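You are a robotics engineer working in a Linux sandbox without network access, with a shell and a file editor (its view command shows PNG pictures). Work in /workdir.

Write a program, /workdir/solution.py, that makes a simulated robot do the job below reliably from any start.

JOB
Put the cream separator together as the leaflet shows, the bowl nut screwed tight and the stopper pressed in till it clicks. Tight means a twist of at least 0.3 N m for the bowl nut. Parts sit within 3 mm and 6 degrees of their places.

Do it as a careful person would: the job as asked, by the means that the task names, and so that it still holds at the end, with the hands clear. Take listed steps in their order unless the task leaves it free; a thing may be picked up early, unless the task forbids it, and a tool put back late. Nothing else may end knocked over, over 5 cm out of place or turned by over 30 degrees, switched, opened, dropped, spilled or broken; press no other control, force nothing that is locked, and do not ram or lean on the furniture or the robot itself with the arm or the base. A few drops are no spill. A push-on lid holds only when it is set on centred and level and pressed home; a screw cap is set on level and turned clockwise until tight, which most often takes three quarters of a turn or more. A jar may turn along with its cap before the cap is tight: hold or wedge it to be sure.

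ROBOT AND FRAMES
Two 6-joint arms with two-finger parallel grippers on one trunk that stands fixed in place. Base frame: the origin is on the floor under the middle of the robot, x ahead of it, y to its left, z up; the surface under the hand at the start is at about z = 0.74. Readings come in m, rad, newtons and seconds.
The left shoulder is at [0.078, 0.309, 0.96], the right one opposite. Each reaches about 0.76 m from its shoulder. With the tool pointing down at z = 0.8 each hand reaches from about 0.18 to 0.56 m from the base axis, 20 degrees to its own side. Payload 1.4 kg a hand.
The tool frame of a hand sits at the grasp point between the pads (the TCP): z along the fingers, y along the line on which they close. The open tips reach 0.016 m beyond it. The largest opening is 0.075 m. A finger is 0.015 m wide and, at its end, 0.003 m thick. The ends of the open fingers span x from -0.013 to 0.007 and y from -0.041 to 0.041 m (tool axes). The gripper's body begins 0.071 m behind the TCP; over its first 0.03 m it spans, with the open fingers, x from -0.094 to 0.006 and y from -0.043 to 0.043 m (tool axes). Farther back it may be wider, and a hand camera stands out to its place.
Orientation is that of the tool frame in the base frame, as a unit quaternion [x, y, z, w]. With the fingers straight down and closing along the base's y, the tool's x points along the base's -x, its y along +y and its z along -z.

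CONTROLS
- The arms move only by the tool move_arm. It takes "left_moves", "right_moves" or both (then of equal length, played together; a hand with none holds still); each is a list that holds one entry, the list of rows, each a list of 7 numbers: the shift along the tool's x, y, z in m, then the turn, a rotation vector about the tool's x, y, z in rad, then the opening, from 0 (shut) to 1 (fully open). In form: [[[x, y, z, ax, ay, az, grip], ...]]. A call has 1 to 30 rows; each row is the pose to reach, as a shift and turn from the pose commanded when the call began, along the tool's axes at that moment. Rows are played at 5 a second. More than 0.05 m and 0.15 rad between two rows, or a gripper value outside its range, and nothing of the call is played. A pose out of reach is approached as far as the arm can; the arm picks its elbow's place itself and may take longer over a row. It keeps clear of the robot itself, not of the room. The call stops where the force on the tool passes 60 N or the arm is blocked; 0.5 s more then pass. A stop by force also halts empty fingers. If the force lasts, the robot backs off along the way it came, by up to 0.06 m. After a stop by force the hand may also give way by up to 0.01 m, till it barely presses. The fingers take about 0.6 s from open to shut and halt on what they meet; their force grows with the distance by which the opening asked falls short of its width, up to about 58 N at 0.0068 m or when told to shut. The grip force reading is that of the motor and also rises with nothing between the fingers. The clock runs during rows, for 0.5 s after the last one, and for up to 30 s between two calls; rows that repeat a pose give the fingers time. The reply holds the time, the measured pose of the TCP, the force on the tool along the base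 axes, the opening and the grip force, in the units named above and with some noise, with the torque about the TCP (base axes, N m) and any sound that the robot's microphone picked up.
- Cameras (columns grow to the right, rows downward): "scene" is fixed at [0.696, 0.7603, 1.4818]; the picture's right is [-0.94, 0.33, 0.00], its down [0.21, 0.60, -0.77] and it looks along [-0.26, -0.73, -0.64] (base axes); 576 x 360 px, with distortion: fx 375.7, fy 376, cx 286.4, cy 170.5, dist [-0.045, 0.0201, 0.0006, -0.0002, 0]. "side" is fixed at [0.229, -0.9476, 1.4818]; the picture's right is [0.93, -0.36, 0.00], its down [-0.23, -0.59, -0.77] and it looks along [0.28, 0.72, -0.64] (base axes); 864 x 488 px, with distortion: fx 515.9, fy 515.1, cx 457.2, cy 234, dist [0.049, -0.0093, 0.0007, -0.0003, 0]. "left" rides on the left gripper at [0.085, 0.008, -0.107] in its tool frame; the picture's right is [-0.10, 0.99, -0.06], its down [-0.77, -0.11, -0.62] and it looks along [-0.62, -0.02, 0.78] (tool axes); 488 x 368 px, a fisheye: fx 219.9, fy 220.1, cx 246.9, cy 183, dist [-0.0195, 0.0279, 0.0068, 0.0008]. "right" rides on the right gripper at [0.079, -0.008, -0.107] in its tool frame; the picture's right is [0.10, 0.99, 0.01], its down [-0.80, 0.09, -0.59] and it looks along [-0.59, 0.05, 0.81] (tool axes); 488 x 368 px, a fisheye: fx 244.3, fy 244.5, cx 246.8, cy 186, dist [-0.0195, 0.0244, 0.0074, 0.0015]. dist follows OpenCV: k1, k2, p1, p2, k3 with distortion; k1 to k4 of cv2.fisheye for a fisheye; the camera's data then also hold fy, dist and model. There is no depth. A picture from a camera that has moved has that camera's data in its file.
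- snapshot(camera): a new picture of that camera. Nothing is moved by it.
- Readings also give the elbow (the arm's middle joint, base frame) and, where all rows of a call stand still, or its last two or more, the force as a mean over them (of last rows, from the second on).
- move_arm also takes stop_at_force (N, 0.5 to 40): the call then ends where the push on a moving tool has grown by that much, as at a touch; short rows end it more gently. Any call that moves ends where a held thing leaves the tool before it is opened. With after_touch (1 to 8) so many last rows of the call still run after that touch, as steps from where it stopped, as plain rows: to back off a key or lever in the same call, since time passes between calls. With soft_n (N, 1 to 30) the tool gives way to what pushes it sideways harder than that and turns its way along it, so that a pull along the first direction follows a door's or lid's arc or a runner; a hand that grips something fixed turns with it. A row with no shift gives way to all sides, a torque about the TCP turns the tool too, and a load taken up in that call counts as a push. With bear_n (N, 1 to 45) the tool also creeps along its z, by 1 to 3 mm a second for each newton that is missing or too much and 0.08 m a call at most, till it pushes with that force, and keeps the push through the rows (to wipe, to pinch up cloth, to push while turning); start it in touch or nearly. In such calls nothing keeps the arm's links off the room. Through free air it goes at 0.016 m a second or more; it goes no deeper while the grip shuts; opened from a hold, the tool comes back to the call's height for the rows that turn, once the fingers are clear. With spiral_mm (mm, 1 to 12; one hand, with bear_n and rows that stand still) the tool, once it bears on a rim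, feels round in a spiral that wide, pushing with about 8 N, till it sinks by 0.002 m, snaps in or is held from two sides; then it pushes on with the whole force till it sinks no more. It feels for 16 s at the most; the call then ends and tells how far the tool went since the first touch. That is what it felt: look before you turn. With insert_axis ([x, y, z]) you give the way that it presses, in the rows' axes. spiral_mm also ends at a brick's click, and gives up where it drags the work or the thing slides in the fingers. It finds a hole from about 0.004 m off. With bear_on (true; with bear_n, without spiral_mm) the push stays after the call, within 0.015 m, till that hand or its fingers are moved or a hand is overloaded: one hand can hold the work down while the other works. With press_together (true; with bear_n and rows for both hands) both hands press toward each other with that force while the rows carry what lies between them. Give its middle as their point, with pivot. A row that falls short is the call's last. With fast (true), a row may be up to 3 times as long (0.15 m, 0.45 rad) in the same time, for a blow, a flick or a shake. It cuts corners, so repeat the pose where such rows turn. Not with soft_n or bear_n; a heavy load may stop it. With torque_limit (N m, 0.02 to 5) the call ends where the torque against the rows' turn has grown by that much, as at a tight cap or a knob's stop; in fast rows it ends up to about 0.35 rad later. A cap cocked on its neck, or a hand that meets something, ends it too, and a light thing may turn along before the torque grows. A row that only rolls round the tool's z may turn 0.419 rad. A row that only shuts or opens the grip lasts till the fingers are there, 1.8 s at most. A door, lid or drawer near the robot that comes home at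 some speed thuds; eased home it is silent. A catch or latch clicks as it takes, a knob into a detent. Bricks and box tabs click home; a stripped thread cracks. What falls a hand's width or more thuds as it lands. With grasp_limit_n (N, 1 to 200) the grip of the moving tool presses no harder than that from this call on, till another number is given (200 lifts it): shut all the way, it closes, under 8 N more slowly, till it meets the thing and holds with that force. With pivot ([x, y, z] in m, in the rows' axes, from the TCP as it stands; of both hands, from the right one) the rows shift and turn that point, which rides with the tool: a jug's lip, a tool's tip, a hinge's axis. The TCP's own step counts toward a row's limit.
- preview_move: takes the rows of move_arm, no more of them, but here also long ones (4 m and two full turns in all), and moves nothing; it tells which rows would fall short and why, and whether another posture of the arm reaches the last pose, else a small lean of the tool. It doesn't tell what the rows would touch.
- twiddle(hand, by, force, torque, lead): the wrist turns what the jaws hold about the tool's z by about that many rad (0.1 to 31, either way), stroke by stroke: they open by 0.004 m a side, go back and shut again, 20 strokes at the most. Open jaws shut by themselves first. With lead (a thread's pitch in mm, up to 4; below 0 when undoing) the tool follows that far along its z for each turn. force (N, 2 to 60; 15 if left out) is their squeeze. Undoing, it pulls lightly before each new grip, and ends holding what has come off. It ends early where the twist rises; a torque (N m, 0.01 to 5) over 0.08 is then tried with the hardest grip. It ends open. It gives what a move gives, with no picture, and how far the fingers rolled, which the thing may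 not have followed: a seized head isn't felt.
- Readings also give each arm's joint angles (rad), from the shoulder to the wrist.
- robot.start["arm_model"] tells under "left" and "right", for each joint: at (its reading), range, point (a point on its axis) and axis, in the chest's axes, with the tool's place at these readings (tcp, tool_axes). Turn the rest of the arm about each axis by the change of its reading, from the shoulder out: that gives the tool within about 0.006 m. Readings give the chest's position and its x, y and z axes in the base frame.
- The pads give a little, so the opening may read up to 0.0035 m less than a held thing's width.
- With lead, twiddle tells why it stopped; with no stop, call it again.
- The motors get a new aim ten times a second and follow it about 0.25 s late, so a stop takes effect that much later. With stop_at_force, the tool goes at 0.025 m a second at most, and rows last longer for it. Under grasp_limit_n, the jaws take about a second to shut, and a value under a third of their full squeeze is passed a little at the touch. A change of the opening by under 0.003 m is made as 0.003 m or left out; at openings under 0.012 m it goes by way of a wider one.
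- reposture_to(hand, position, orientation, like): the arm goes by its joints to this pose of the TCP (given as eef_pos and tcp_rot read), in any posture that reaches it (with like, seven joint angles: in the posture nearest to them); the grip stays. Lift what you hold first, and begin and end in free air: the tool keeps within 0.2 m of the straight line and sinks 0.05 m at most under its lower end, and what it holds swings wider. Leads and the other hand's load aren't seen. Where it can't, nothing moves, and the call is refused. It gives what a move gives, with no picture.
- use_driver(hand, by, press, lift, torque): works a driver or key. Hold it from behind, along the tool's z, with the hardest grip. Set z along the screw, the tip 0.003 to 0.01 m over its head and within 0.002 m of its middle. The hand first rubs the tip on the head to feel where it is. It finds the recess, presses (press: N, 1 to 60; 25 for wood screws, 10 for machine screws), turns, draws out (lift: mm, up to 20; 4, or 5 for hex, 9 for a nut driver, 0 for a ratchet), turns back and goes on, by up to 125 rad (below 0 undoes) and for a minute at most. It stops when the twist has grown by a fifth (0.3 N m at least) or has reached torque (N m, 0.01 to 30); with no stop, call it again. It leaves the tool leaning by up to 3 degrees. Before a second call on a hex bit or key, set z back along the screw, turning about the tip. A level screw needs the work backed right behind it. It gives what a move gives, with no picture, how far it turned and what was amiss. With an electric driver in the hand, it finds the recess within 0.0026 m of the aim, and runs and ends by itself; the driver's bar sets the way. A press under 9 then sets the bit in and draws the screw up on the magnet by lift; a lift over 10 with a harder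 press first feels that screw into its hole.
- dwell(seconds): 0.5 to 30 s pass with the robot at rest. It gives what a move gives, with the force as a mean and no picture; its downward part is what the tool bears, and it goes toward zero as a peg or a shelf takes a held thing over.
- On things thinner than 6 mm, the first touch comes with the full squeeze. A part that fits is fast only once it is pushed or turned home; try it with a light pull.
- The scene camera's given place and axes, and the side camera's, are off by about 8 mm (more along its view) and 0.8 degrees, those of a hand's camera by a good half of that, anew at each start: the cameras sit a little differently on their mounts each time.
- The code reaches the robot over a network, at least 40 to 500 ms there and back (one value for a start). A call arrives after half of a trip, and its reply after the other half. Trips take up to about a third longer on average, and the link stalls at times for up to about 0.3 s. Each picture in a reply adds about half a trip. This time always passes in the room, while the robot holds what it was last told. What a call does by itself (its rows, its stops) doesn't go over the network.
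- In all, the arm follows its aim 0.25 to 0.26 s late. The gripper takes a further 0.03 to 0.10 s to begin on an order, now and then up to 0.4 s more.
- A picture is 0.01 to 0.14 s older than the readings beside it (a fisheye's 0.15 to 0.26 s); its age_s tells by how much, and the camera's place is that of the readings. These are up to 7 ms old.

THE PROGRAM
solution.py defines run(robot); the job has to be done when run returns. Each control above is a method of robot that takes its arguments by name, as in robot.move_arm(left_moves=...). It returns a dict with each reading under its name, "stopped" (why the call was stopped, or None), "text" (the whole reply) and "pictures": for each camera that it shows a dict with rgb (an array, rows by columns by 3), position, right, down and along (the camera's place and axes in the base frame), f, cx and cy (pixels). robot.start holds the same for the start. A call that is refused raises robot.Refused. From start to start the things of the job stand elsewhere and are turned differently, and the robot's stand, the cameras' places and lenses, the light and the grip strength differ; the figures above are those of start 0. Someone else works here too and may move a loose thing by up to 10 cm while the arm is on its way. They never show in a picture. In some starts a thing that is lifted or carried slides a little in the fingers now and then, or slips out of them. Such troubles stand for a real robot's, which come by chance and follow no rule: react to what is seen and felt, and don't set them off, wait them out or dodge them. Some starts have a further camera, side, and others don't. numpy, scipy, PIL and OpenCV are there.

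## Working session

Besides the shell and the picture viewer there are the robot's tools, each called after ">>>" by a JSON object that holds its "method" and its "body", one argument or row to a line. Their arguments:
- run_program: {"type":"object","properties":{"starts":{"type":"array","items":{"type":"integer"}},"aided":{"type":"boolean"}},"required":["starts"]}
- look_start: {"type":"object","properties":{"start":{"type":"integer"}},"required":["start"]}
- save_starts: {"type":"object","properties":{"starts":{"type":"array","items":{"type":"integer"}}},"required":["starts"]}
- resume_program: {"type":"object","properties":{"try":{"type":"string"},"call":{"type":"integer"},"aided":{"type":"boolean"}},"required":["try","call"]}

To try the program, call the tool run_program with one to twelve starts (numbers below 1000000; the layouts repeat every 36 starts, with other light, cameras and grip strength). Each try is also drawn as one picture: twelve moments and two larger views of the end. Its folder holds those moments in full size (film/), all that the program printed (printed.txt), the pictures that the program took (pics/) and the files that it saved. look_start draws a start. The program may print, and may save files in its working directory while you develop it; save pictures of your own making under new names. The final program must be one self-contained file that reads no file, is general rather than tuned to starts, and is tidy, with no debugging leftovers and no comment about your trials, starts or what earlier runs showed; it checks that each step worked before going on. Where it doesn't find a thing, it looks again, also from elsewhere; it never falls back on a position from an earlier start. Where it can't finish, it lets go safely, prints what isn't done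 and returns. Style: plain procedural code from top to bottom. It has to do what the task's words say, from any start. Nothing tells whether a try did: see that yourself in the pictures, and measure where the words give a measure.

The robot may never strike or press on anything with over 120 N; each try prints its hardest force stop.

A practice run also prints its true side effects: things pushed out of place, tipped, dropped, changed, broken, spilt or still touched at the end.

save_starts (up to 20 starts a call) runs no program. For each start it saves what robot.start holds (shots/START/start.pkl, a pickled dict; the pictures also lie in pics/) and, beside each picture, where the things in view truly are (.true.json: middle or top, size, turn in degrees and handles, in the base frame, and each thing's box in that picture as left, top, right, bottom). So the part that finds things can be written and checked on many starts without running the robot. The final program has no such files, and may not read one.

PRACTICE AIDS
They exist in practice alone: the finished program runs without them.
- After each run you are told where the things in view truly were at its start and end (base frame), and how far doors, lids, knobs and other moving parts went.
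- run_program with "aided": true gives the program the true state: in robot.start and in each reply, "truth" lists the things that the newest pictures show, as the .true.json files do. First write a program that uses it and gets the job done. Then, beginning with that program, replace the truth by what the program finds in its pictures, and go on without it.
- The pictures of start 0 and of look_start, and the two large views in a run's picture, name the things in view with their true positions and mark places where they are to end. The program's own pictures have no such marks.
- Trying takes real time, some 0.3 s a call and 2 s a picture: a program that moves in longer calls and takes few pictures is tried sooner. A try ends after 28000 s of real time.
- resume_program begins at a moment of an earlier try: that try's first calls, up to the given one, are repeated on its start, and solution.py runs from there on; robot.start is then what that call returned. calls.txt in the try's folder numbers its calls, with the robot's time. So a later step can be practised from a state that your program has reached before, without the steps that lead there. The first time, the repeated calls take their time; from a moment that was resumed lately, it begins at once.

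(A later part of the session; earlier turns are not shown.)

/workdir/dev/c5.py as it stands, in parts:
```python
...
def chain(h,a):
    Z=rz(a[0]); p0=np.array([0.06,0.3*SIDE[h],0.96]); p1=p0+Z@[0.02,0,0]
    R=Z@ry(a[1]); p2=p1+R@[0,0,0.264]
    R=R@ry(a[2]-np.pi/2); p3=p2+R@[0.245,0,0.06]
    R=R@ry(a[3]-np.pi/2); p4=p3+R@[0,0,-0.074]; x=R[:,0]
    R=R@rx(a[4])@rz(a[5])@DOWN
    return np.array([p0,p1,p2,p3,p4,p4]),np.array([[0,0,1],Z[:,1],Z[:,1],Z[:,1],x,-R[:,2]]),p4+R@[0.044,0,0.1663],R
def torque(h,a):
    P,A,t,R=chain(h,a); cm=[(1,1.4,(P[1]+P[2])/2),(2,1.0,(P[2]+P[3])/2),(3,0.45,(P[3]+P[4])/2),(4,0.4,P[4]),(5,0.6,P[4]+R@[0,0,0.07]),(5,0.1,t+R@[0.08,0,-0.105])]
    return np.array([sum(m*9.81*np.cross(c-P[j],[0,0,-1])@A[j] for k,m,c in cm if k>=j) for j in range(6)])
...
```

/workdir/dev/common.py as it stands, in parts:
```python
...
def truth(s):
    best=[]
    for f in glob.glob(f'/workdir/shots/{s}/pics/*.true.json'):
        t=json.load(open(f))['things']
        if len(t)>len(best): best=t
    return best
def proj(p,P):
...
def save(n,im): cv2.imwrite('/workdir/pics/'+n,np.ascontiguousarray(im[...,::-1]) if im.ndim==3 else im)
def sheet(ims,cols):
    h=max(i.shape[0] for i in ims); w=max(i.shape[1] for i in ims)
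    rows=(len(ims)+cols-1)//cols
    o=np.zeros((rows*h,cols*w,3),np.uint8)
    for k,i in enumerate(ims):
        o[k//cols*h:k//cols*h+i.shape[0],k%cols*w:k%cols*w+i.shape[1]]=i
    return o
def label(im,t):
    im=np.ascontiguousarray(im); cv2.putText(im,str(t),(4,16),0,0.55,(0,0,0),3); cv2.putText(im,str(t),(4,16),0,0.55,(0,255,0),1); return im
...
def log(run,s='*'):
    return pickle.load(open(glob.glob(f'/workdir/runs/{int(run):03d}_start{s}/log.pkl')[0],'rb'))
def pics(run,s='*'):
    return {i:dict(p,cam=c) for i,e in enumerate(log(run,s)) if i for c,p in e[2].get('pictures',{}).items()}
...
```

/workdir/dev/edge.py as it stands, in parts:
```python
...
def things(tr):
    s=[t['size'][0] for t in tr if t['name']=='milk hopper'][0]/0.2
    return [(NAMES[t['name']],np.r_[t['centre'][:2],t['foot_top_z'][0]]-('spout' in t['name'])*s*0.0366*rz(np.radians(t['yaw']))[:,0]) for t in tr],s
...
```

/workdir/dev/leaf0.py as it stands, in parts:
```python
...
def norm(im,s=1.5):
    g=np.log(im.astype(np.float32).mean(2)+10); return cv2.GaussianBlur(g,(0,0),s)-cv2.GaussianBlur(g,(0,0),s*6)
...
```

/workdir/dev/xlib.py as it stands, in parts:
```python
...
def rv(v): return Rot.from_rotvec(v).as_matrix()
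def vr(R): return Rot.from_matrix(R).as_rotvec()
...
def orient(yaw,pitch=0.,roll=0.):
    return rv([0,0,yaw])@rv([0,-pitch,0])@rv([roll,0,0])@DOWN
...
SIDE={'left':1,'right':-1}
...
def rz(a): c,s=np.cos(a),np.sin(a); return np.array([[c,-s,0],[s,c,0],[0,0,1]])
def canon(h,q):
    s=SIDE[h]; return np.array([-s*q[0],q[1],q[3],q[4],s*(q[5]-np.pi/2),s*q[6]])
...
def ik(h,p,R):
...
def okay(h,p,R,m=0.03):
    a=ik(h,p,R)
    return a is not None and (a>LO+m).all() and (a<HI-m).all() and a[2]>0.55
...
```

View /workdir/pics/a.png

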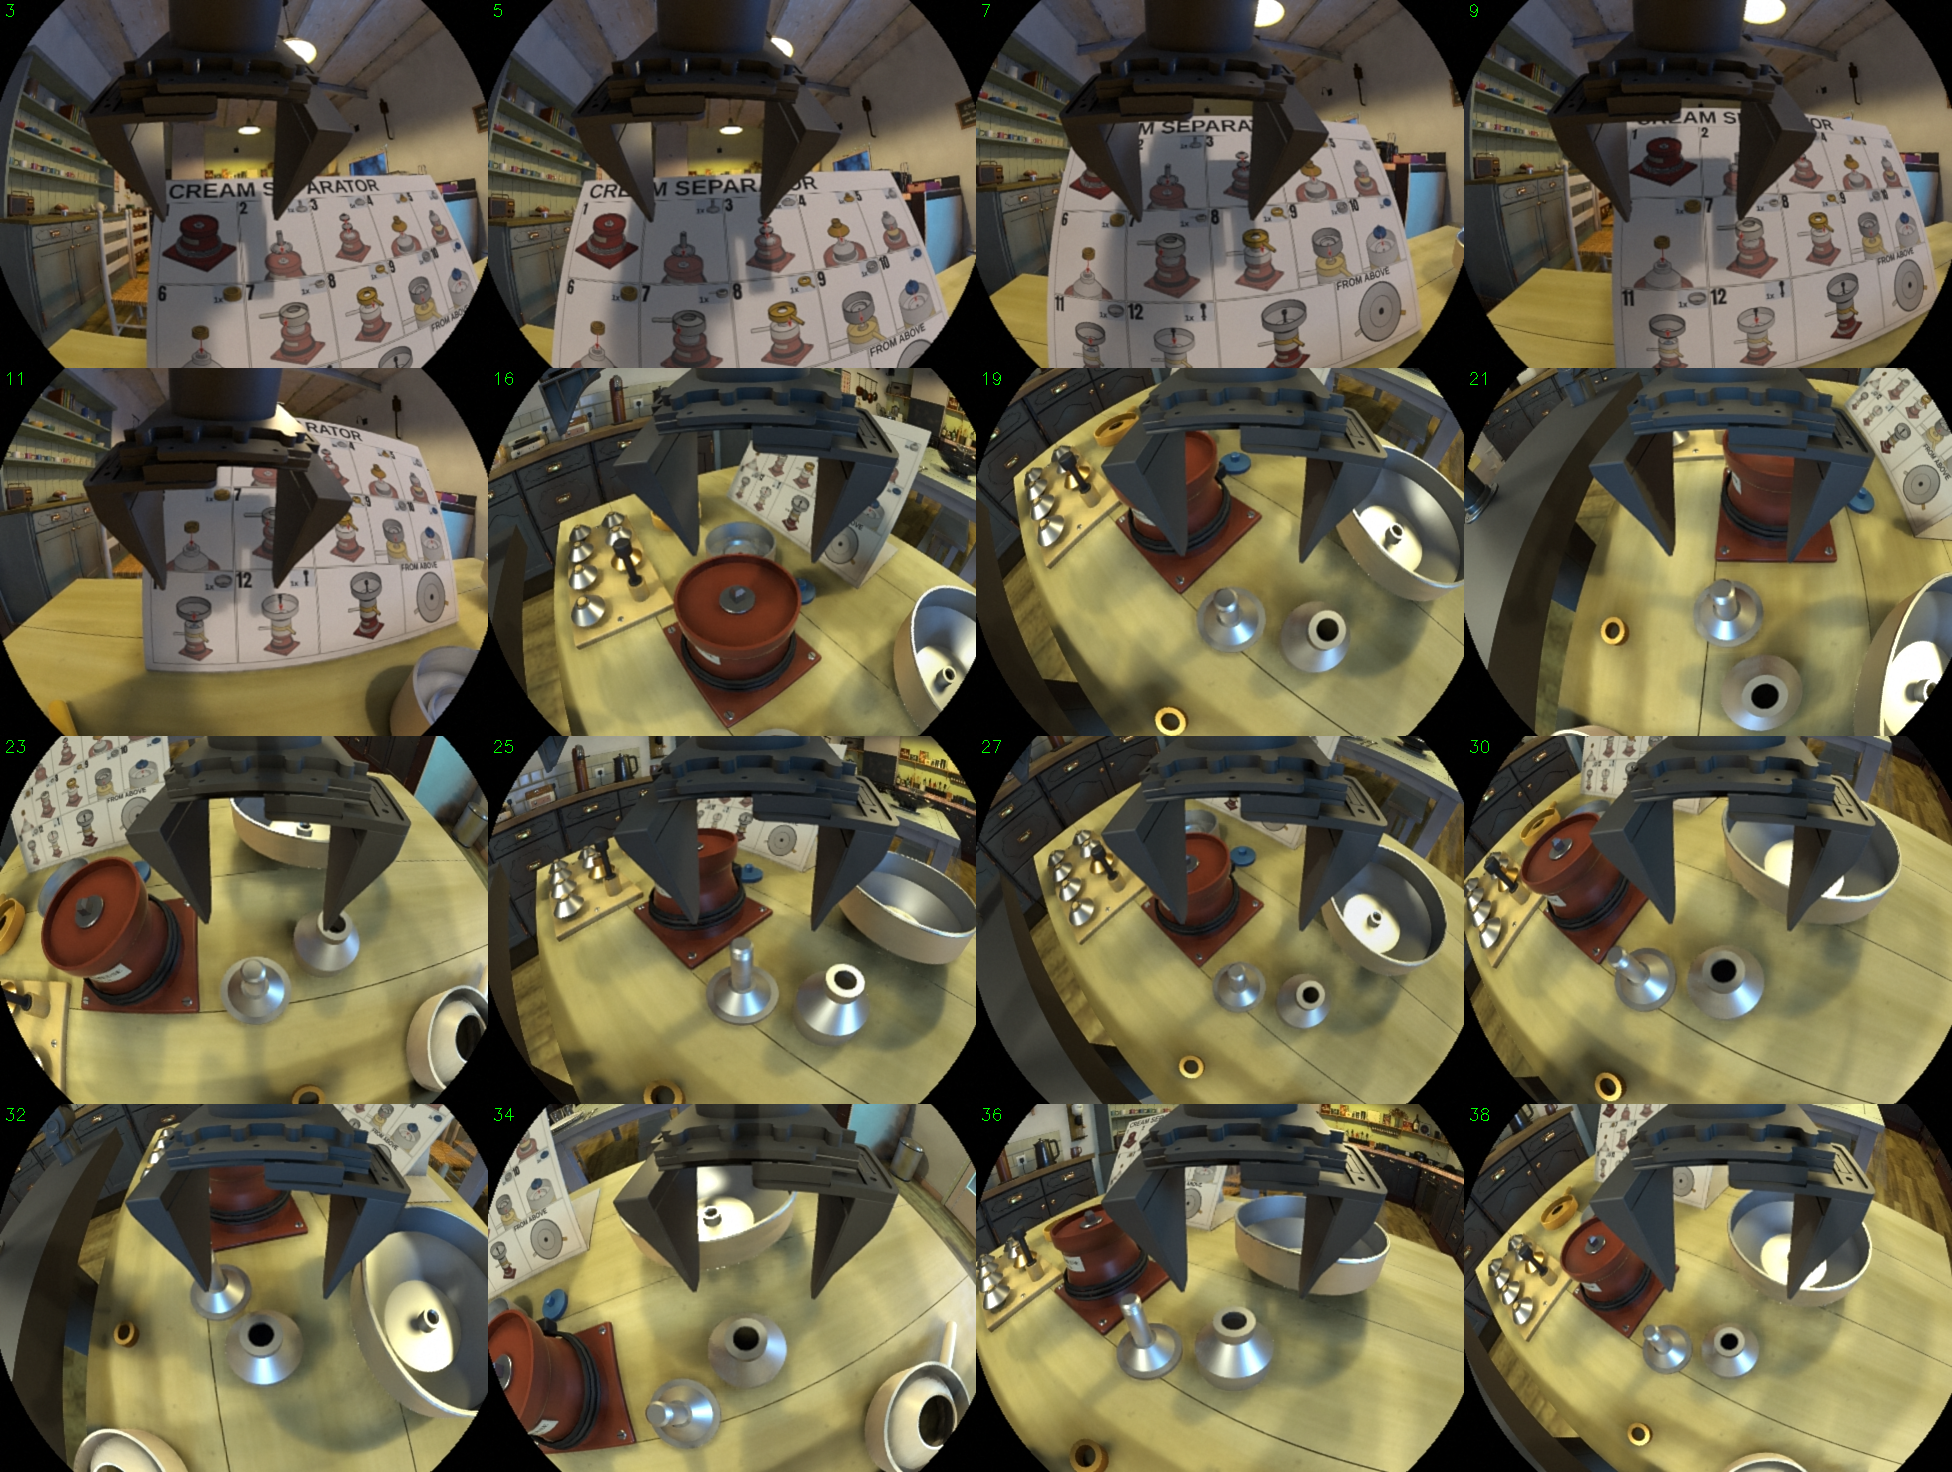

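View /workdir/pics/b.png

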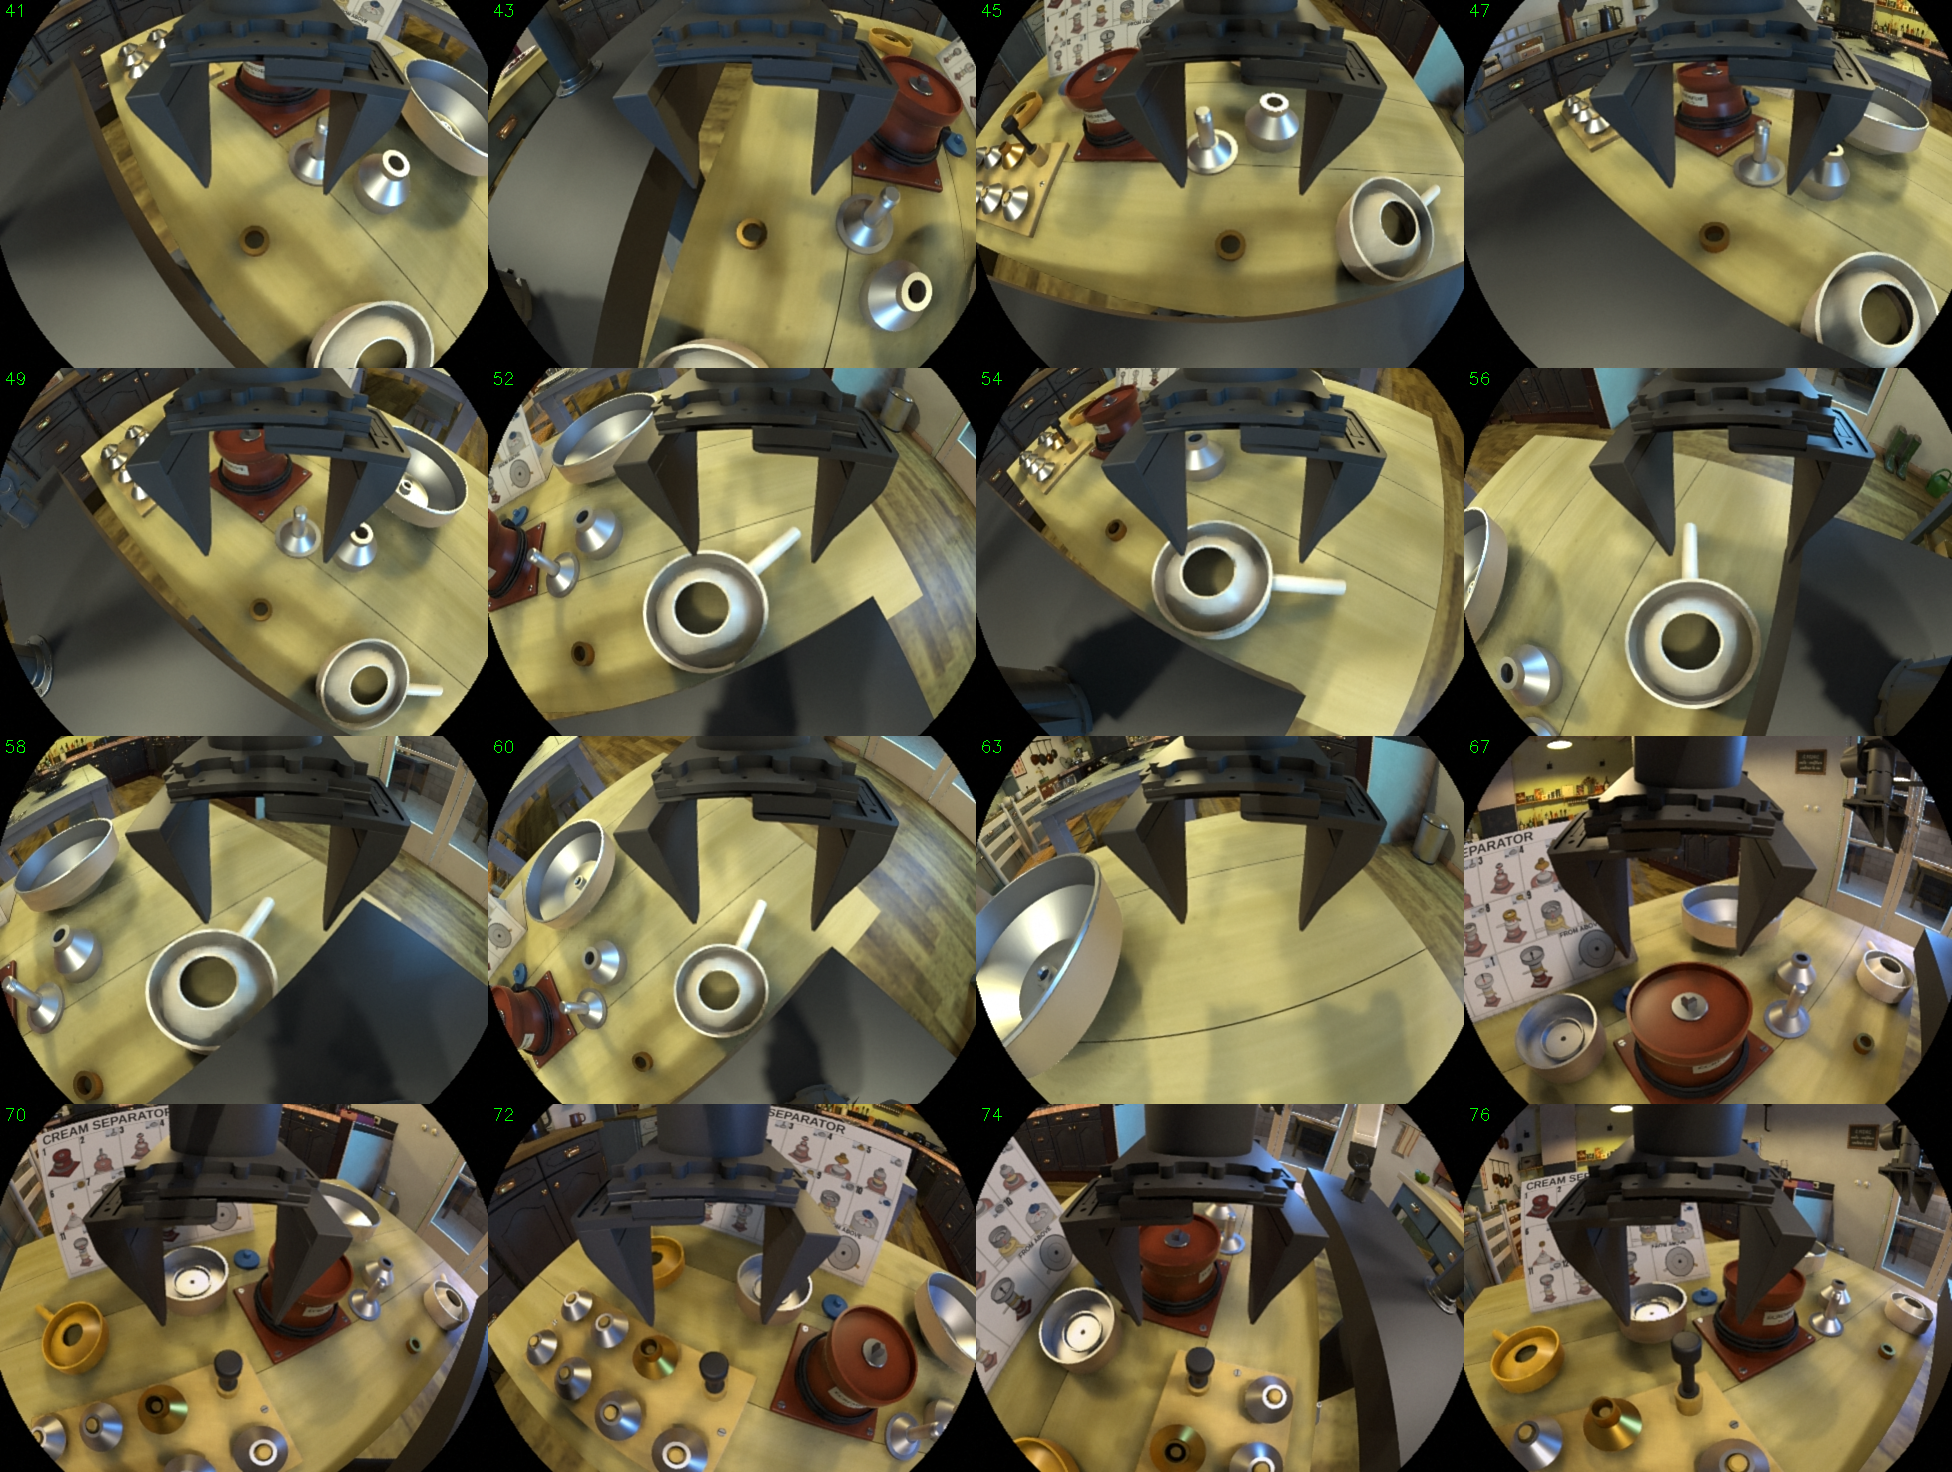

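```bash
cd /workdir/dev; python -c "
from common import *
ims=[]
for s in (3,4):
  P=pics(7,s); ks=list(P)[42:]; print([(k,P[k]['cam']) for k in ks])
  ims+=[label(np.clip((P[k]['rgb'][::-1,::-1]/255.)**0.55*255,0,255).astype(np.uint8),k) for k in ks if P[k]['cam'] in('left','right')]
save('a.png',sheet(ims[:12],4))
"
cat > lay2.py <<'E'
from edge import *
from xlib import ik,orient,okay
def minp(h,p):
    yaw=np.arctan2(p[1]-.3*SIDE[h],p[0]-.06)
    for a in range(0,100):
        if okay(h,p,orient(yaw,np.radians(a))): return a
    return -1
for s in range(36):
    O,k=things(truth(s)); D=dict(O); tr=truth(s); yaw=np.radians(tr[-1]['yaw']+90); z=D['hopper'][2]
    b=D['stopper']+rz(yaw)@[.075,-.15,0]*k; b[2]=z
    best=lambda n,h:min(minp(a,D[n]+[0,0,h]) for a in SIDE) if n in D else -9
    print(s,'%.2f'%k,b[:2].round(2),'spindle top L/R',[minp(h,b+[0,0,.18*k]) for h in SIDE],'stopper',[minp(h,b+[0,0,.32*k]) for h in SIDE],'disc',max(minp('left',c+[0,0,.04]) for n,c in O if n in('disc','brass')),{n[:3]:best(n,h) for n,h in(('spindle',.08),('hood',.07),('nut',.04),('float',.04),('chamber',.06),('hopper',.09),('milk',.06),('cream',.05))})
E
python lay2.py
```

```text
[(106, 'left'), (109, 'left'), (112, 'left'), (113, 'side'), (114, 'scene'), (119, 'right'), (122, 'right'), (125, 'right'), (126, 'side'), (127, 'scene')]
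[(106, 'left'), (109, 'left'), (112, 'left'), (113, 'side'), (114, 'scene'), (119, 'right'), (122, 'right'), (125, 'right'), (126, 'side'), (127, 'scene')]
0 1.04 [ 0.57 -0.05] spindle top L/R [40, 29] stopper [56, 46] disc 0 {'spi': 16, 'hoo': 0, 'nut': 0, 'flo': 0, 'cha': 35, 'hop': -1, 'mil': -1, 'cre': -1}
1 0.92 [ 0.47 -0.09] spindle top L/R [27, 3] stopper [41, 20] disc 0 {'spi': 0, 'hoo': 0, 'nut': 0, 'flo': -1, 'cha': 23, 'hop': -1, 'mil': -1, 'cre': -1}
2 1.03 [ 0.48 -0.08] spindle top L/R [29, 9] stopper [47, 31] disc 0 {'spi': 0, 'hoo': 0, 'nut': 0, 'flo': 0, 'cha': 28, 'hop': -1, 'mil': -1, 'cre': 13}
3 1.05 [ 0.42 -0.01] spindle top L/R [11, 7] stopper [33, 29] disc 0 {'spi': 0, 'hoo': 0, 'nut': 0, 'flo': 23, 'cha': 8, 'hop': 8, 'mil': 0, 'cre': -1}
4 0.96 [0.5  0.02] spindle top L/R [18, 23] stopper [34, 39] disc 0 {'spi': 0, 'hoo': 32, 'nut': 0, 'flo': 0, 'cha': 22, 'hop': -1, 'mil': -1, 'cre': -1}
5 0.99 [ 0.44 -0.06] spindle top L/R [19, 3] stopper [37, 23] disc 0 {'spi': 0, 'hoo': 0, 'nut': 0, 'flo': 19, 'cha': 10, 'hop': -1, 'mil': -1, 'cre': -1}
6 0.97 [ 0.52 -0.03] spindle top L/R [28, 22] stopper [44, 39] disc 0 {'spi': 0, 'hoo': 0, 'nut': 39, 'flo': 0, 'cha': 26, 'hop': -1, 'mil': 0, 'cre': -1}
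7 0.94 [ 0.46 -0.09] spindle top L/R [25, 1] stopper [40, 20] disc 0 {'spi': 0, 'hoo': 0, 'nut': 0, 'flo': 2, 'cha': 8, 'hop': -1, 'mil': 1, 'cre': -1}
8 0.94 [ 0.57 -0.02] spindle top L/R [36, 33] stopper [51, 47] disc 2 {'spi': 0, 'hoo': 0, 'nut': 0, 'flo': -1, 'cha': 41, 'hop': -1, 'mil': 0, 'cre': -1}
9 0.97 [ 0.53 -0.03] spindle top L/R [29, 23] stopper [44, 39] disc 0 {'spi': 0, 'hoo': 45, 'nut': 0, 'flo': 0, 'cha': 20, 'hop': -1, 'mil': -1, 'cre': -1}
10 1.07 [ 0.47 -0.14] spindle top L/R [37, 3] stopper [54, 25] disc 0 {'spi': 0, 'hoo': 11, 'nut': -1, 'flo': -1, 'cha': 15, 'hop': -1, 'mil': -1, 'cre': -1}
11 0.95 [0.44 0.04] spindle top L/R [3, 16] stopper [22, 32] disc 0 {'spi': 0, 'hoo': 0, 'nut': 0, 'flo': 28, 'cha': 0, 'hop': -1, 'mil': 0, 'cre': -1}
12 0.95 [ 0.4  -0.11] spindle top L/R [21, 0] stopper [36, 13] disc 0 {'spi': 13, 'hoo': 0, 'nut': 0, 'flo': 0, 'cha': 2, 'hop': -1, 'mil': 0, 'cre': -1}
13 1.03 [ 0.47 -0.12] spindle top L/R [33, 3] stopper [50, 24] disc 0 {'spi': 0, 'hoo': 0, 'nut': 32, 'flo': 0, 'cha': 21, 'hop': -1, 'mil': -1, 'cre': -1}
14 0.96 [ 0.43 -0.02] spindle top L/R [11, 5] stopper [28, 23] disc 0 {'spi': 0, 'hoo': 0, 'nut': 0, 'flo': 20, 'cha': 23, 'hop': -1, 'mil': -1, 'cre': -1}
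15 0.96 [ 0.41 -0.05] spindle top L/R [14, 0] stopper [31, 19] disc 0 {'spi': 0, 'hoo': 0, 'nut': 0, 'flo': 23, 'cha': 4, 'hop': -1, 'mil': -1, 'cre': -1}
16 0.96 [ 0.42 -0.04] spindle top L/R [10, 0] stopper [28, 19] disc 0 {'spi': 0, 'hoo': 14, 'nut': 0, 'flo': 15, 'cha': 0, 'hop': -1, 'mil': 0, 'cre': 0}
17 0.97 [0.47 0.02] spindle top L/R [13, 19] stopper [31, 36] disc 0 {'spi': 0, 'hoo': 2, 'nut': 0, 'flo': -1, 'cha': 4, 'hop': -1, 'mil': 0, 'cre': -1}
18 1.08 [0.49 0.02] spindle top L/R [17, 22] stopper [38, 41] disc 0 {'spi': 0, 'hoo': 0, 'nut': 0, 'flo': 22, 'cha': -1, 'hop': -1, 'mil': 0, 'cre': -1}
19 0.97 [0.52 0.01] spindle top L/R [23, 25] stopper [39, 40] disc 0 {'spi': 0, 'hoo': 31, 'nut': 41, 'flo': 0, 'cha': 25, 'hop': -1, 'mil': -1, 'cre': 0}
20 1.02 [ 0.46 -0.01] spindle top L/R [16, 12] stopper [35, 32] disc 0 {'spi': 0, 'hoo': 3, 'nut': 31, 'flo': 0, 'cha': 14, 'hop': -1, 'mil': 0, 'cre': -1}
21 0.97 [ 0.51 -0.04] spindle top L/R [28, 18] stopper [43, 34] disc 0 {'spi': -1, 'hoo': 0, 'nut': 0, 'flo': 0, 'cha': 21, 'hop': -1, 'mil': -1, 'cre': -1}
22 1.01 [ 0.51 -0.04] spindle top L/R [30, 20] stopper [46, 38] disc 0 {'spi': 0, 'hoo': 0, 'nut': 0, 'flo': 0, 'cha': 19, 'hop': -1, 'mil': -1, 'cre': -1}
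23 0.95 [ 0.43 -0.02] spindle top L/R [12, 5] stopper [30, 24] disc 0 {'spi': 0, 'hoo': 0, 'nut': 0, 'flo': 0, 'cha': 13, 'hop': -1, 'mil': -1, 'cre': -1}
24 1.00 [ 0.5  -0.19] spindle top L/R [48, 3] stopper [62, 23] disc 0 {'spi': 0, 'hoo': 0, 'nut': 0, 'flo': 0, 'cha': 31, 'hop': -1, 'mil': -1, 'cre': -1}
25 1.02 [0.48 0.02] spindle top L/R [13, 20] stopper [32, 37] disc 0 {'spi': 0, 'hoo': 13, 'nut': 0, 'flo': 34, 'cha': 0, 'hop': -1, 'mil': -1, 'cre': 0}
26 0.95 [ 0.45 -0.11] spindle top L/R [27, 0] stopper [42, 18] disc 0 {'spi': 0, 'hoo': -1, 'nut': 28, 'flo': 0, 'cha': 25, 'hop': -1, 'mil': 6, 'cre': -1}
27 1.07 [ 0.46 -0.12] spindle top L/R [33, 3] stopper [51, 25] disc 0 {'spi': 0, 'hoo': 0, 'nut': 0, 'flo': 13, 'cha': 7, 'hop': -1, 'mil': -1, 'cre': -1}
28 0.97 [0.44 0.05] spindle top L/R [3, 16] stopper [22, 33] disc 0 {'spi': 0, 'hoo': 22, 'nut': 0, 'flo': 0, 'cha': 4, 'hop': -1, 'mil': -1, 'cre': -1}
29 1.07 [ 0.53 -0.07] spindle top L/R [35, 20] stopper [52, 39] disc 0 {'spi': 0, 'hoo': -1, 'nut': 40, 'flo': 4, 'cha': 24, 'hop': -1, 'mil': -1, 'cre': -1}
30 0.96 [0.49 0.09] spindle top L/R [8, 31] stopper [26, 46] disc 0 {'spi': 0, 'hoo': 15, 'nut': 0, 'flo': 0, 'cha': 0, 'hop': -1, 'mil': 0, 'cre': -1}
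31 0.95 [ 0.48 -0.15] spindle top L/R [38, 0] stopper [51, 18] disc 0 {'spi': 0, 'hoo': -1, 'nut': -1, 'flo': 0, 'cha': 21, 'hop': -1, 'mil': -1, 'cre': -1}
32 0.93 [ 0.44 -0.02] spindle top L/R [12, 5] stopper [28, 21] disc 0 {'spi': 41, 'hoo': 0, 'nut': 0, 'flo': 18, 'cha': 0, 'hop': -1, 'mil': -1, 'cre': -1}
33 0.96 [0.45 0.02] spindle top L/R [7, 12] stopper [24, 29] disc 0 {'spi': 0, 'hoo': 0, 'nut': 0, 'flo': 0, 'cha': 40, 'hop': -1, 'mil': -1, 'cre': -1}
34 1.03 [ 0.45 -0.19] spindle top L/R [42, 0] stopper [58, 19] disc 0 {'spi': 0, 'hoo': 2, 'nut': 0, 'flo': 0, 'cha': 21, 'hop': -1, 'mil': -1, 'cre': 14}
35 1.08 [ 0.43 -0.12] spindle top L/R [29, 0] stopper [48, 23] disc 0 {'spi': 0, 'hoo': 9, 'nut': -1, 'flo': 0, 'cha': 1, 'hop': -1, 'mil': 5, 'cre': 0}
```

View /workdir/pics/a.png

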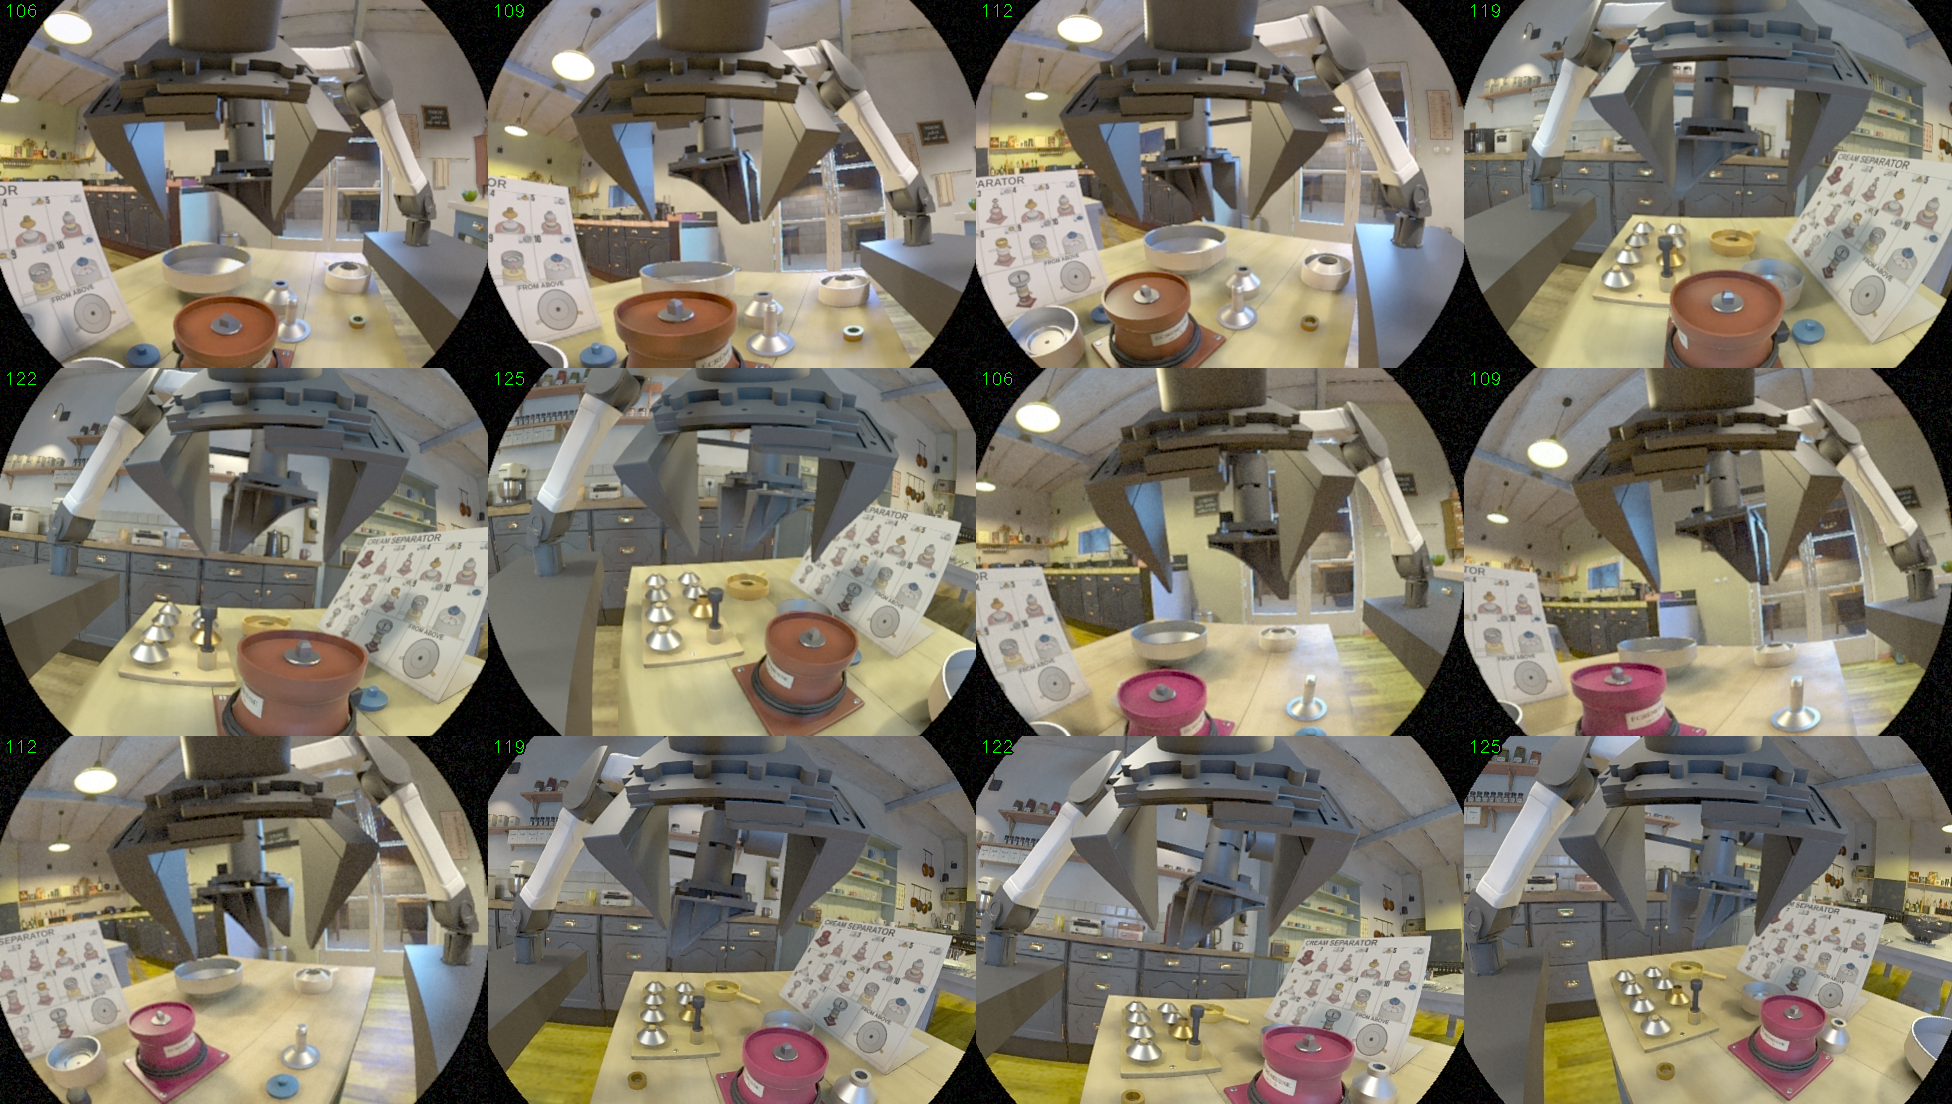

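```bash
cd /workdir/dev; python -c "
from edge import *
import re,collections
C=collections.Counter()
for r,s in((5,3),(6,1),(6,3),(6,4),(7,3)):
  for e in log(r,s):
    t=e[2].get('text','')
    for m in re.findall(r'[^.(;]*(?:meet|camera)[^.);]*',t): C[re.sub(r'[-\d.]+','#',m)[:150]]+=1
for k,v in C.most_common(12): print(v,k)
ims=[]
for s,k in ((3,106),(3,119),(3,112),(4,125),(3,113),(3,126)):
  P=pics(7,s); L=log(7,s); p=P[k]; j=k
  while 'left_eef_pos' not in L[j][2]: j-=1
  h='right' if k<115 else 'left'
  t=np.array(L[j][2][h+'_eef_pos']); R=Rot.from_quat(L[j][2][h+'_tcp_rot']).as_matrix()
  d=t-p['position']; d[2]=0; d/=np.linalg.norm(d); u=np.cross(d,[0,0,1])
  Z,U=np.meshgrid(np.arange(.32,-.08,-.0008),np.arange(-.16,.16,.0008),indexing='ij')
  uv=proj(p,t+U[...,None]*u+Z[...,None]*[0,0,1]).astype(np.float32)
  im=cv2.remap(p['rgb'],uv[...,0],uv[...,1],cv2.INTER_CUBIC)
  ims.append(np.clip((im/255.)**0.55*255,0,255).astype(np.uint8))
save('a.png',sheet(ims,3))
"
```

```text
5 row #: the arm would meet the robot's body
```

View /workdir/pics/a.png

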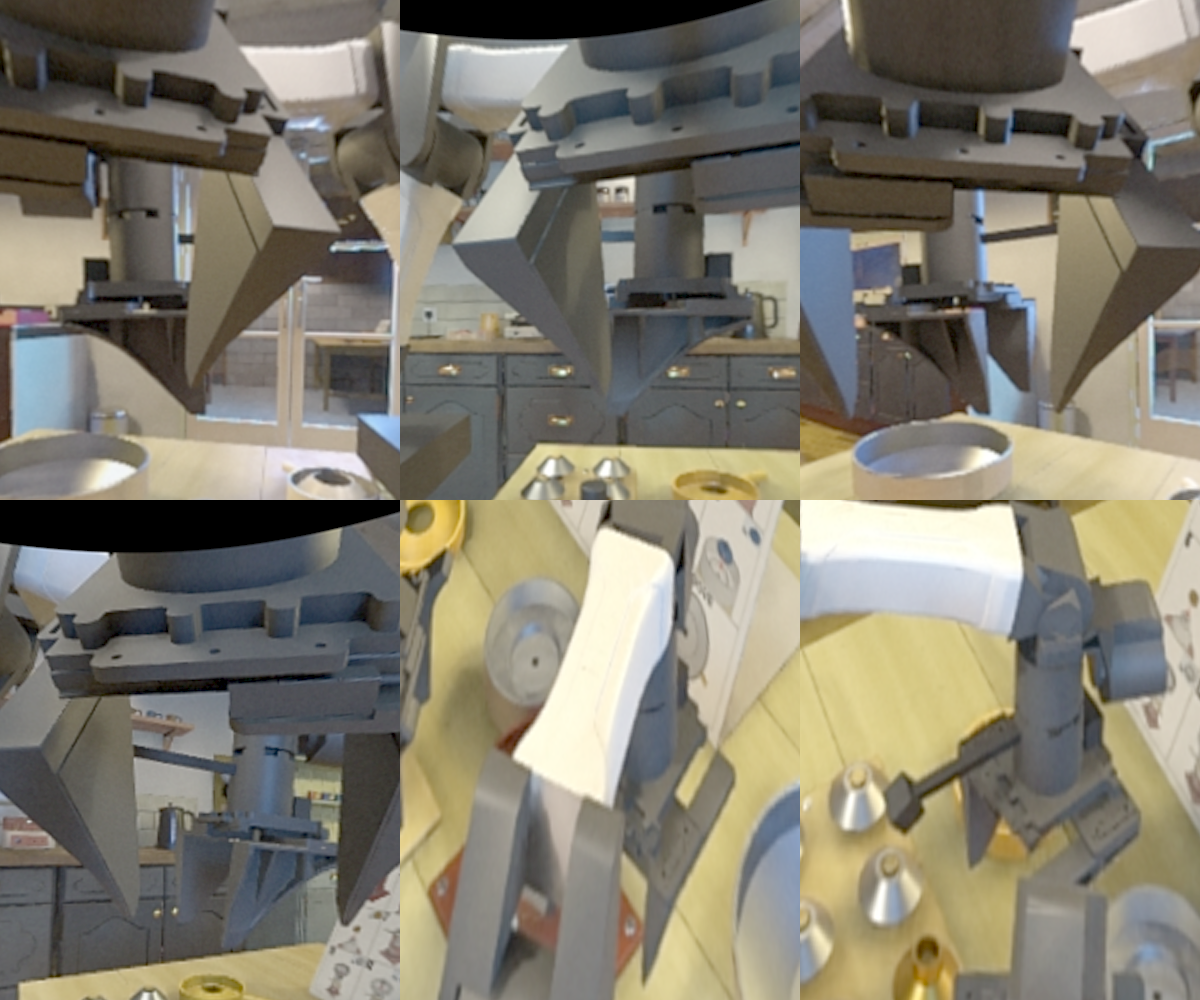

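```bash
cd /workdir/dev; cat > t1.py <<'E'
from edge import *
from xlib import ik
from c5 import chain,torque
from scipy.optimize import least_squares
for st in(3,1,4):
  L=log(6,st)
  for h in SIDE:
    D=[]
    for e in L:
        if e[0]=='move_arm' and h+'_moves' in e[1]:
            r=e[2]; p=np.array(r[h+'_eef_pos']); R=Rot.from_quat(r[h+'_tcp_rot']).as_matrix(); q0=canon(h,r[h+'_joint angles'])
            def f(q):
                P,A,t,Rr=chain(h,q); return np.r_[(t-p)/1e-4,vr(Rr@R.T)/1e-3,(q-q0)/1e-3,(P[2]-r[h+'_elbow'])/1e-3]
            o=least_squares(f,q0); q=o.x; P,A,t,Rr=chain(h,q)
            tau=np.einsum('ij,ij->i',np.cross(t-P,r[h+'_contact_force'])+r[h+'_torque'],A)
            rows=np.array(e[1][h+'_moves'][0]); c=e[3][h]; R0=c['R']@rv(rows[-1,3:6]).T; p0=c['p']-R0@rows[-1,:3]
            b=rows[-1]*(1-min(1,0.01/max(np.linalg.norm(rows[-1,:3]),1e-6)))
            D.append((q,c['p'],c['R'],p0+R0@b[:3],R0@rv(b[3:6]),tau,o.fun))
    Q=np.array([d[0] for d in D]); TAU=np.array([d[5] for d in D]); DIR=np.array([ik(h,d[1],d[2])-ik(h,d[3],d[4]) for d in D]); big=np.r_[False,np.linalg.norm(np.diff(Q,axis=0),axis=1)>0.1]
    S=np.sign(DIR); TQ=np.array([torque(h,q) for q in Q])
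    def err(x): return Q-np.array([ik(h,rv(x[3:6])@(d[1]-D[0][1])+D[0][1]+x[:3],rv(x[3:6])@d[2]) for d in D])
    def res(x): return np.r_[((err(x)+S*x[6:12]-TQ*x[12:18])[big]).ravel()*1e3,x[12:18]*100]
    x=least_squares(res,np.zeros(18),loss='soft_l1').x; E=err(x)
    print(st,h,big.sum(),'E',(x[:6]*1e3).round(1),'d',(x[6:12]*1e3).round(1),'g',(x[12:18]*1e3).round(2),'res',(1.48*np.median(abs(res(x)[:-6].reshape(-1,6)),0)).round(2))
    k=[-np.polyfit(E[:,j],TAU[:,j],1)[0] for j in range(6)]; print('   K',np.round(k,0),'tau sd',TAU.std(0).round(2),'res',(TAU+E*k).std(0).round(2),'read res',np.std([d[6] for d in D],0).round(1))
    if st==3 and h=='left':
        for i in list(range(10,22))+list(range(len(D)-31,len(D)-11)): print(i,(DIR[i]*1e3).round(0),(E[i]*1e3).round(1))
E
python t1.py
```

```text
3 left 48 E [ 0.2  0.1 -0.8 -0.7  3.6 -0.9] d [1.5 4.5 3.7 1.3 1.3 1.6] g [-0.   -0.12 -0.16 -1.34  3.82  2.17] res [1.91 2.68 2.26 2.07 2.25 2.64]
   K [-10.  16. -59.  26.   1.  -2.] tau sd [0.24 0.31 0.72 0.49 0.11 0.05] res [0.24 0.3  0.66 0.48 0.11 0.05] read res [0.3 0.2 0.2 0.5 0.7 0.4 0.5 0.5 0.5 0.5 0.5 0.4 0.3 0.3 0.2]
10 [-28. -33.  45.   2.  34. -40.] [ 0.2  5.4 -7.8  4.8 -2.3  5.1]
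11 [ 25.  54. -94.  48. -22.  36.] [-1.3 -5.7  3.9 -3.8  3.1 -1.5]
12 [-15.  -8.  27. -25.  -7.  77.] [ 3.7  8.7 -9.1  5.6 -0.9 -3.1]
13 [  2. -21.  29.  -3.  25. -64.] [-2.9  3.7 -2.3  0.9 -2.5  2.5]
14 [-41.  -4.   5.  -4.  -5. -13.] [ 0.2  4.  -3.1  2.9  1.6  1.8]
15 [ 40.  14.  -7. -19. -18.  -2.] [ 0.2 -2.4  1.5  1.   0.2  0.6]
16 [-19.  32. -37.  29.  12. 117.] [ 0.7 -4.7  2.5 -2.7 -0.6 -1.3]
17 [   7.  -28.   34.    9.   -6. -150.] [-1.2  6.  -9.   1.7 -1.8 -0.2]
18 [-22.  12.  -5. -14.  -5. -35.] [ 4.9 -3.6  2.6 -1.5  0.9 -2.1]
19 [ 54.  25. -17.  11. -25.  41.] [-4.3 -3.9 -0.1  1.3  2.6 -4. ]
20 [-52.  38. -31.  30.  29. -34.] [ 4.1 -6.1  2.6 -4.1 -6.2  0.6]
21 [ 34. -16.  13. -46.  -4. 123.] [-0.6  2.3 -3.5  3.3 -1.5 -1.7]
48 [-0.  6. -7.  1.  0.  0.] [-0.5 -1.2  2.  -2.1  2.   3.3]
49 [ 0.  6. -7.  1. -0. -0.] [ 0.3 -2.7  1.4 -1.2  2.2  2.8]
50 [  0.  11. -13.   2.  -0.   0.] [-0.2 -3.4  0.7 -2.1  2.3  3.1]
51 [  0. -11.  13.  -2.   0.   0.] [-0.4  5.5 -8.6  0.9  2.   3.3]
52 [-0. -6.  7. -1.  0.  0.] [-0.4  4.5 -2.8  0.4  2.6  3.2]
53 [ 0. -6.  7. -1. -0. -0.] [-0.9  4.7 -3.8  1.8  2.4  3.5]
54 [ 0. -6.  7. -1. -0. -0.] [-0.3  3.5 -3.4  2.2  2.7  3.1]
55 [-0. -6.  7. -1.  0.  0.] [-0.2  3.7 -0.9 -0.9  2.7  3.1]
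56 [  0. -11.  13.  -2.   0.   0.] [-0.5  3.8 -3.3  1.6  2.6  3.3]
57 [  0.  22. -26.   4.  -0.   0.] [-1.2 -5.6  6.1 -2.5  2.3  3.6]
58 [ 5.  0. -0.  0. -1. -5.] [-3.  -6.1  3.9 -2.1  2.8  5.8]
59 [ 5.  0. -0.  0. -1. -5.] [-2.5 -6.4  4.2 -1.9  3.2  7.3]
60 [ 9.  0. -0.  0. -1. -9.] [-2.7 -6.3  3.3 -2.   4.8  5.4]
61 [-9. -0.  0. -0.  1.  9.] [ 3.  -6.   3.3 -2.2  2.9  0. ]
62 [-5. -0.  0. -0.  1.  5.] [ 3.5 -5.8  1.9 -1.9  2.4  0.1]
63 [-5. -0.  0. -0.  1.  5.] [ 3.2 -5.2  2.  -2.3  1.8 -0.5]
64 [-5.  0. -0.  0.  1.  5.] [ 4.6 -5.3  1.2 -1.2  1.7 -1.6]
65 [-5.  0. -0.  0.  1.  5.] [ 3.6 -4.9  1.4 -1.9  0.2 -0.7]
66 [-9.  0. -0.  0.  1.  9.] [ 2.2 -6.   1.7  0.9 -0.5  0.4]
67 [ 18.  -0.   0.  -0.  -3. -18.] [-2.1 -5.6  1.5 -1.2  1.4  4.6]
3 right 48 E [-0.5 -0.1 -0.1 -2.1  0.9 -2.2] d [1.4 4.9 1.9 0.9 2.8 2.2] g [-0.   -0.15 -0.21  0.98  0.29  5.01] res [1.49 3.76 4.49 4.18 1.61 2.48]
   K [ -4.  10. -61.  46.  -4.   1.] tau sd [0.24 0.35 0.79 0.59 0.11 0.06] res [0.24 0.35 0.72 0.55 0.11 0.06] read res [0.3 0.3 0.2 0.6 0.6 0.5 0.5 0.6 0.5 0.5 0.6 0.5 0.3 0.3 0.3]
1 left 48 E [ 0.3 -0.5  0.6 -0.8 -3.   0. ] d [1.5 4.4 3.6 2.4 3.  2.3] g [ 0.    0.05  0.85  1.48  4.4  20.42] res [1.81 5.35 4.54 4.93 1.93 2.81]
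   K [ 11.  18. -42.  23.   7.  -5.] tau sd [0.26 0.31 0.7  0.5  0.1  0.06] res [0.25 0.29 0.65 0.48 0.1  0.06] read res [0.2 0.3 0.2 0.6 0.7 0.6 0.6 0.6 0.5 0.5 0.5 0.6 0.3 0.3 0.3]
1 right 48 E [-0.3 -0.  -0.5 -1.1  1.9 -1.7] d [1.8 3.7 3.8 1.6 3.4 2.3] g [ 0.   -0.36 -0.18  9.31 -5.6   5.08] res [2.7  3.87 4.98 4.38 2.91 4.2 ]
   K [ -7.   9. -38. -19.   3.  -4.] tau sd [0.27 0.39 0.92 0.67 0.1  0.08] res [0.26 0.39 0.9  0.66 0.1  0.08] read res [0.2 0.2 0.2 0.5 0.6 0.5 0.6 0.6 0.5 0.6 0.4 0.5 0.3 0.3 0.3]
4 left 48 E [-0.7  0.1 -0.1 -1.8 -0.5  0.8] d [1.8 4.6 3.4 3.4 2.9 2.8] g [-0.    0.15  0.24 -4.04  1.63 -5.61] res [1.6  3.21 3.05 2.91 2.27 2.13]
   K [  0.  27. -74.  55.  -7.  -7.] tau sd [0.21 0.44 0.89 0.66 0.1  0.09] res [0.21 0.42 0.82 0.62 0.1  0.09] read res [0.3 0.2 0.2 0.5 0.6 0.5 0.6 0.5 0.5 0.5 0.4 0.5 0.3 0.3 0.3]
4 right 48 E [-0.6  0.4 -0.5 -1.2 -0.  -1.2] d [1.8 5.8 5.2 2.6 2.3 2.6] g [ 0.   -0.22 -0.    2.48 -8.52  5.72] res [1.78 3.07 4.76 4.35 1.6  2.34]
   K [-42.  23. -45.  -2.   9.   0.] tau sd [0.29 0.48 0.93 0.74 0.11 0.08] res [0.26 0.45 0.89 0.74 0.11 0.08] read res [0.3 0.3 0.2 0.5 0.6 0.5 0.5 0.6 0.5 0.6 0.5 0.5 0.3 0.3 0.3]
```

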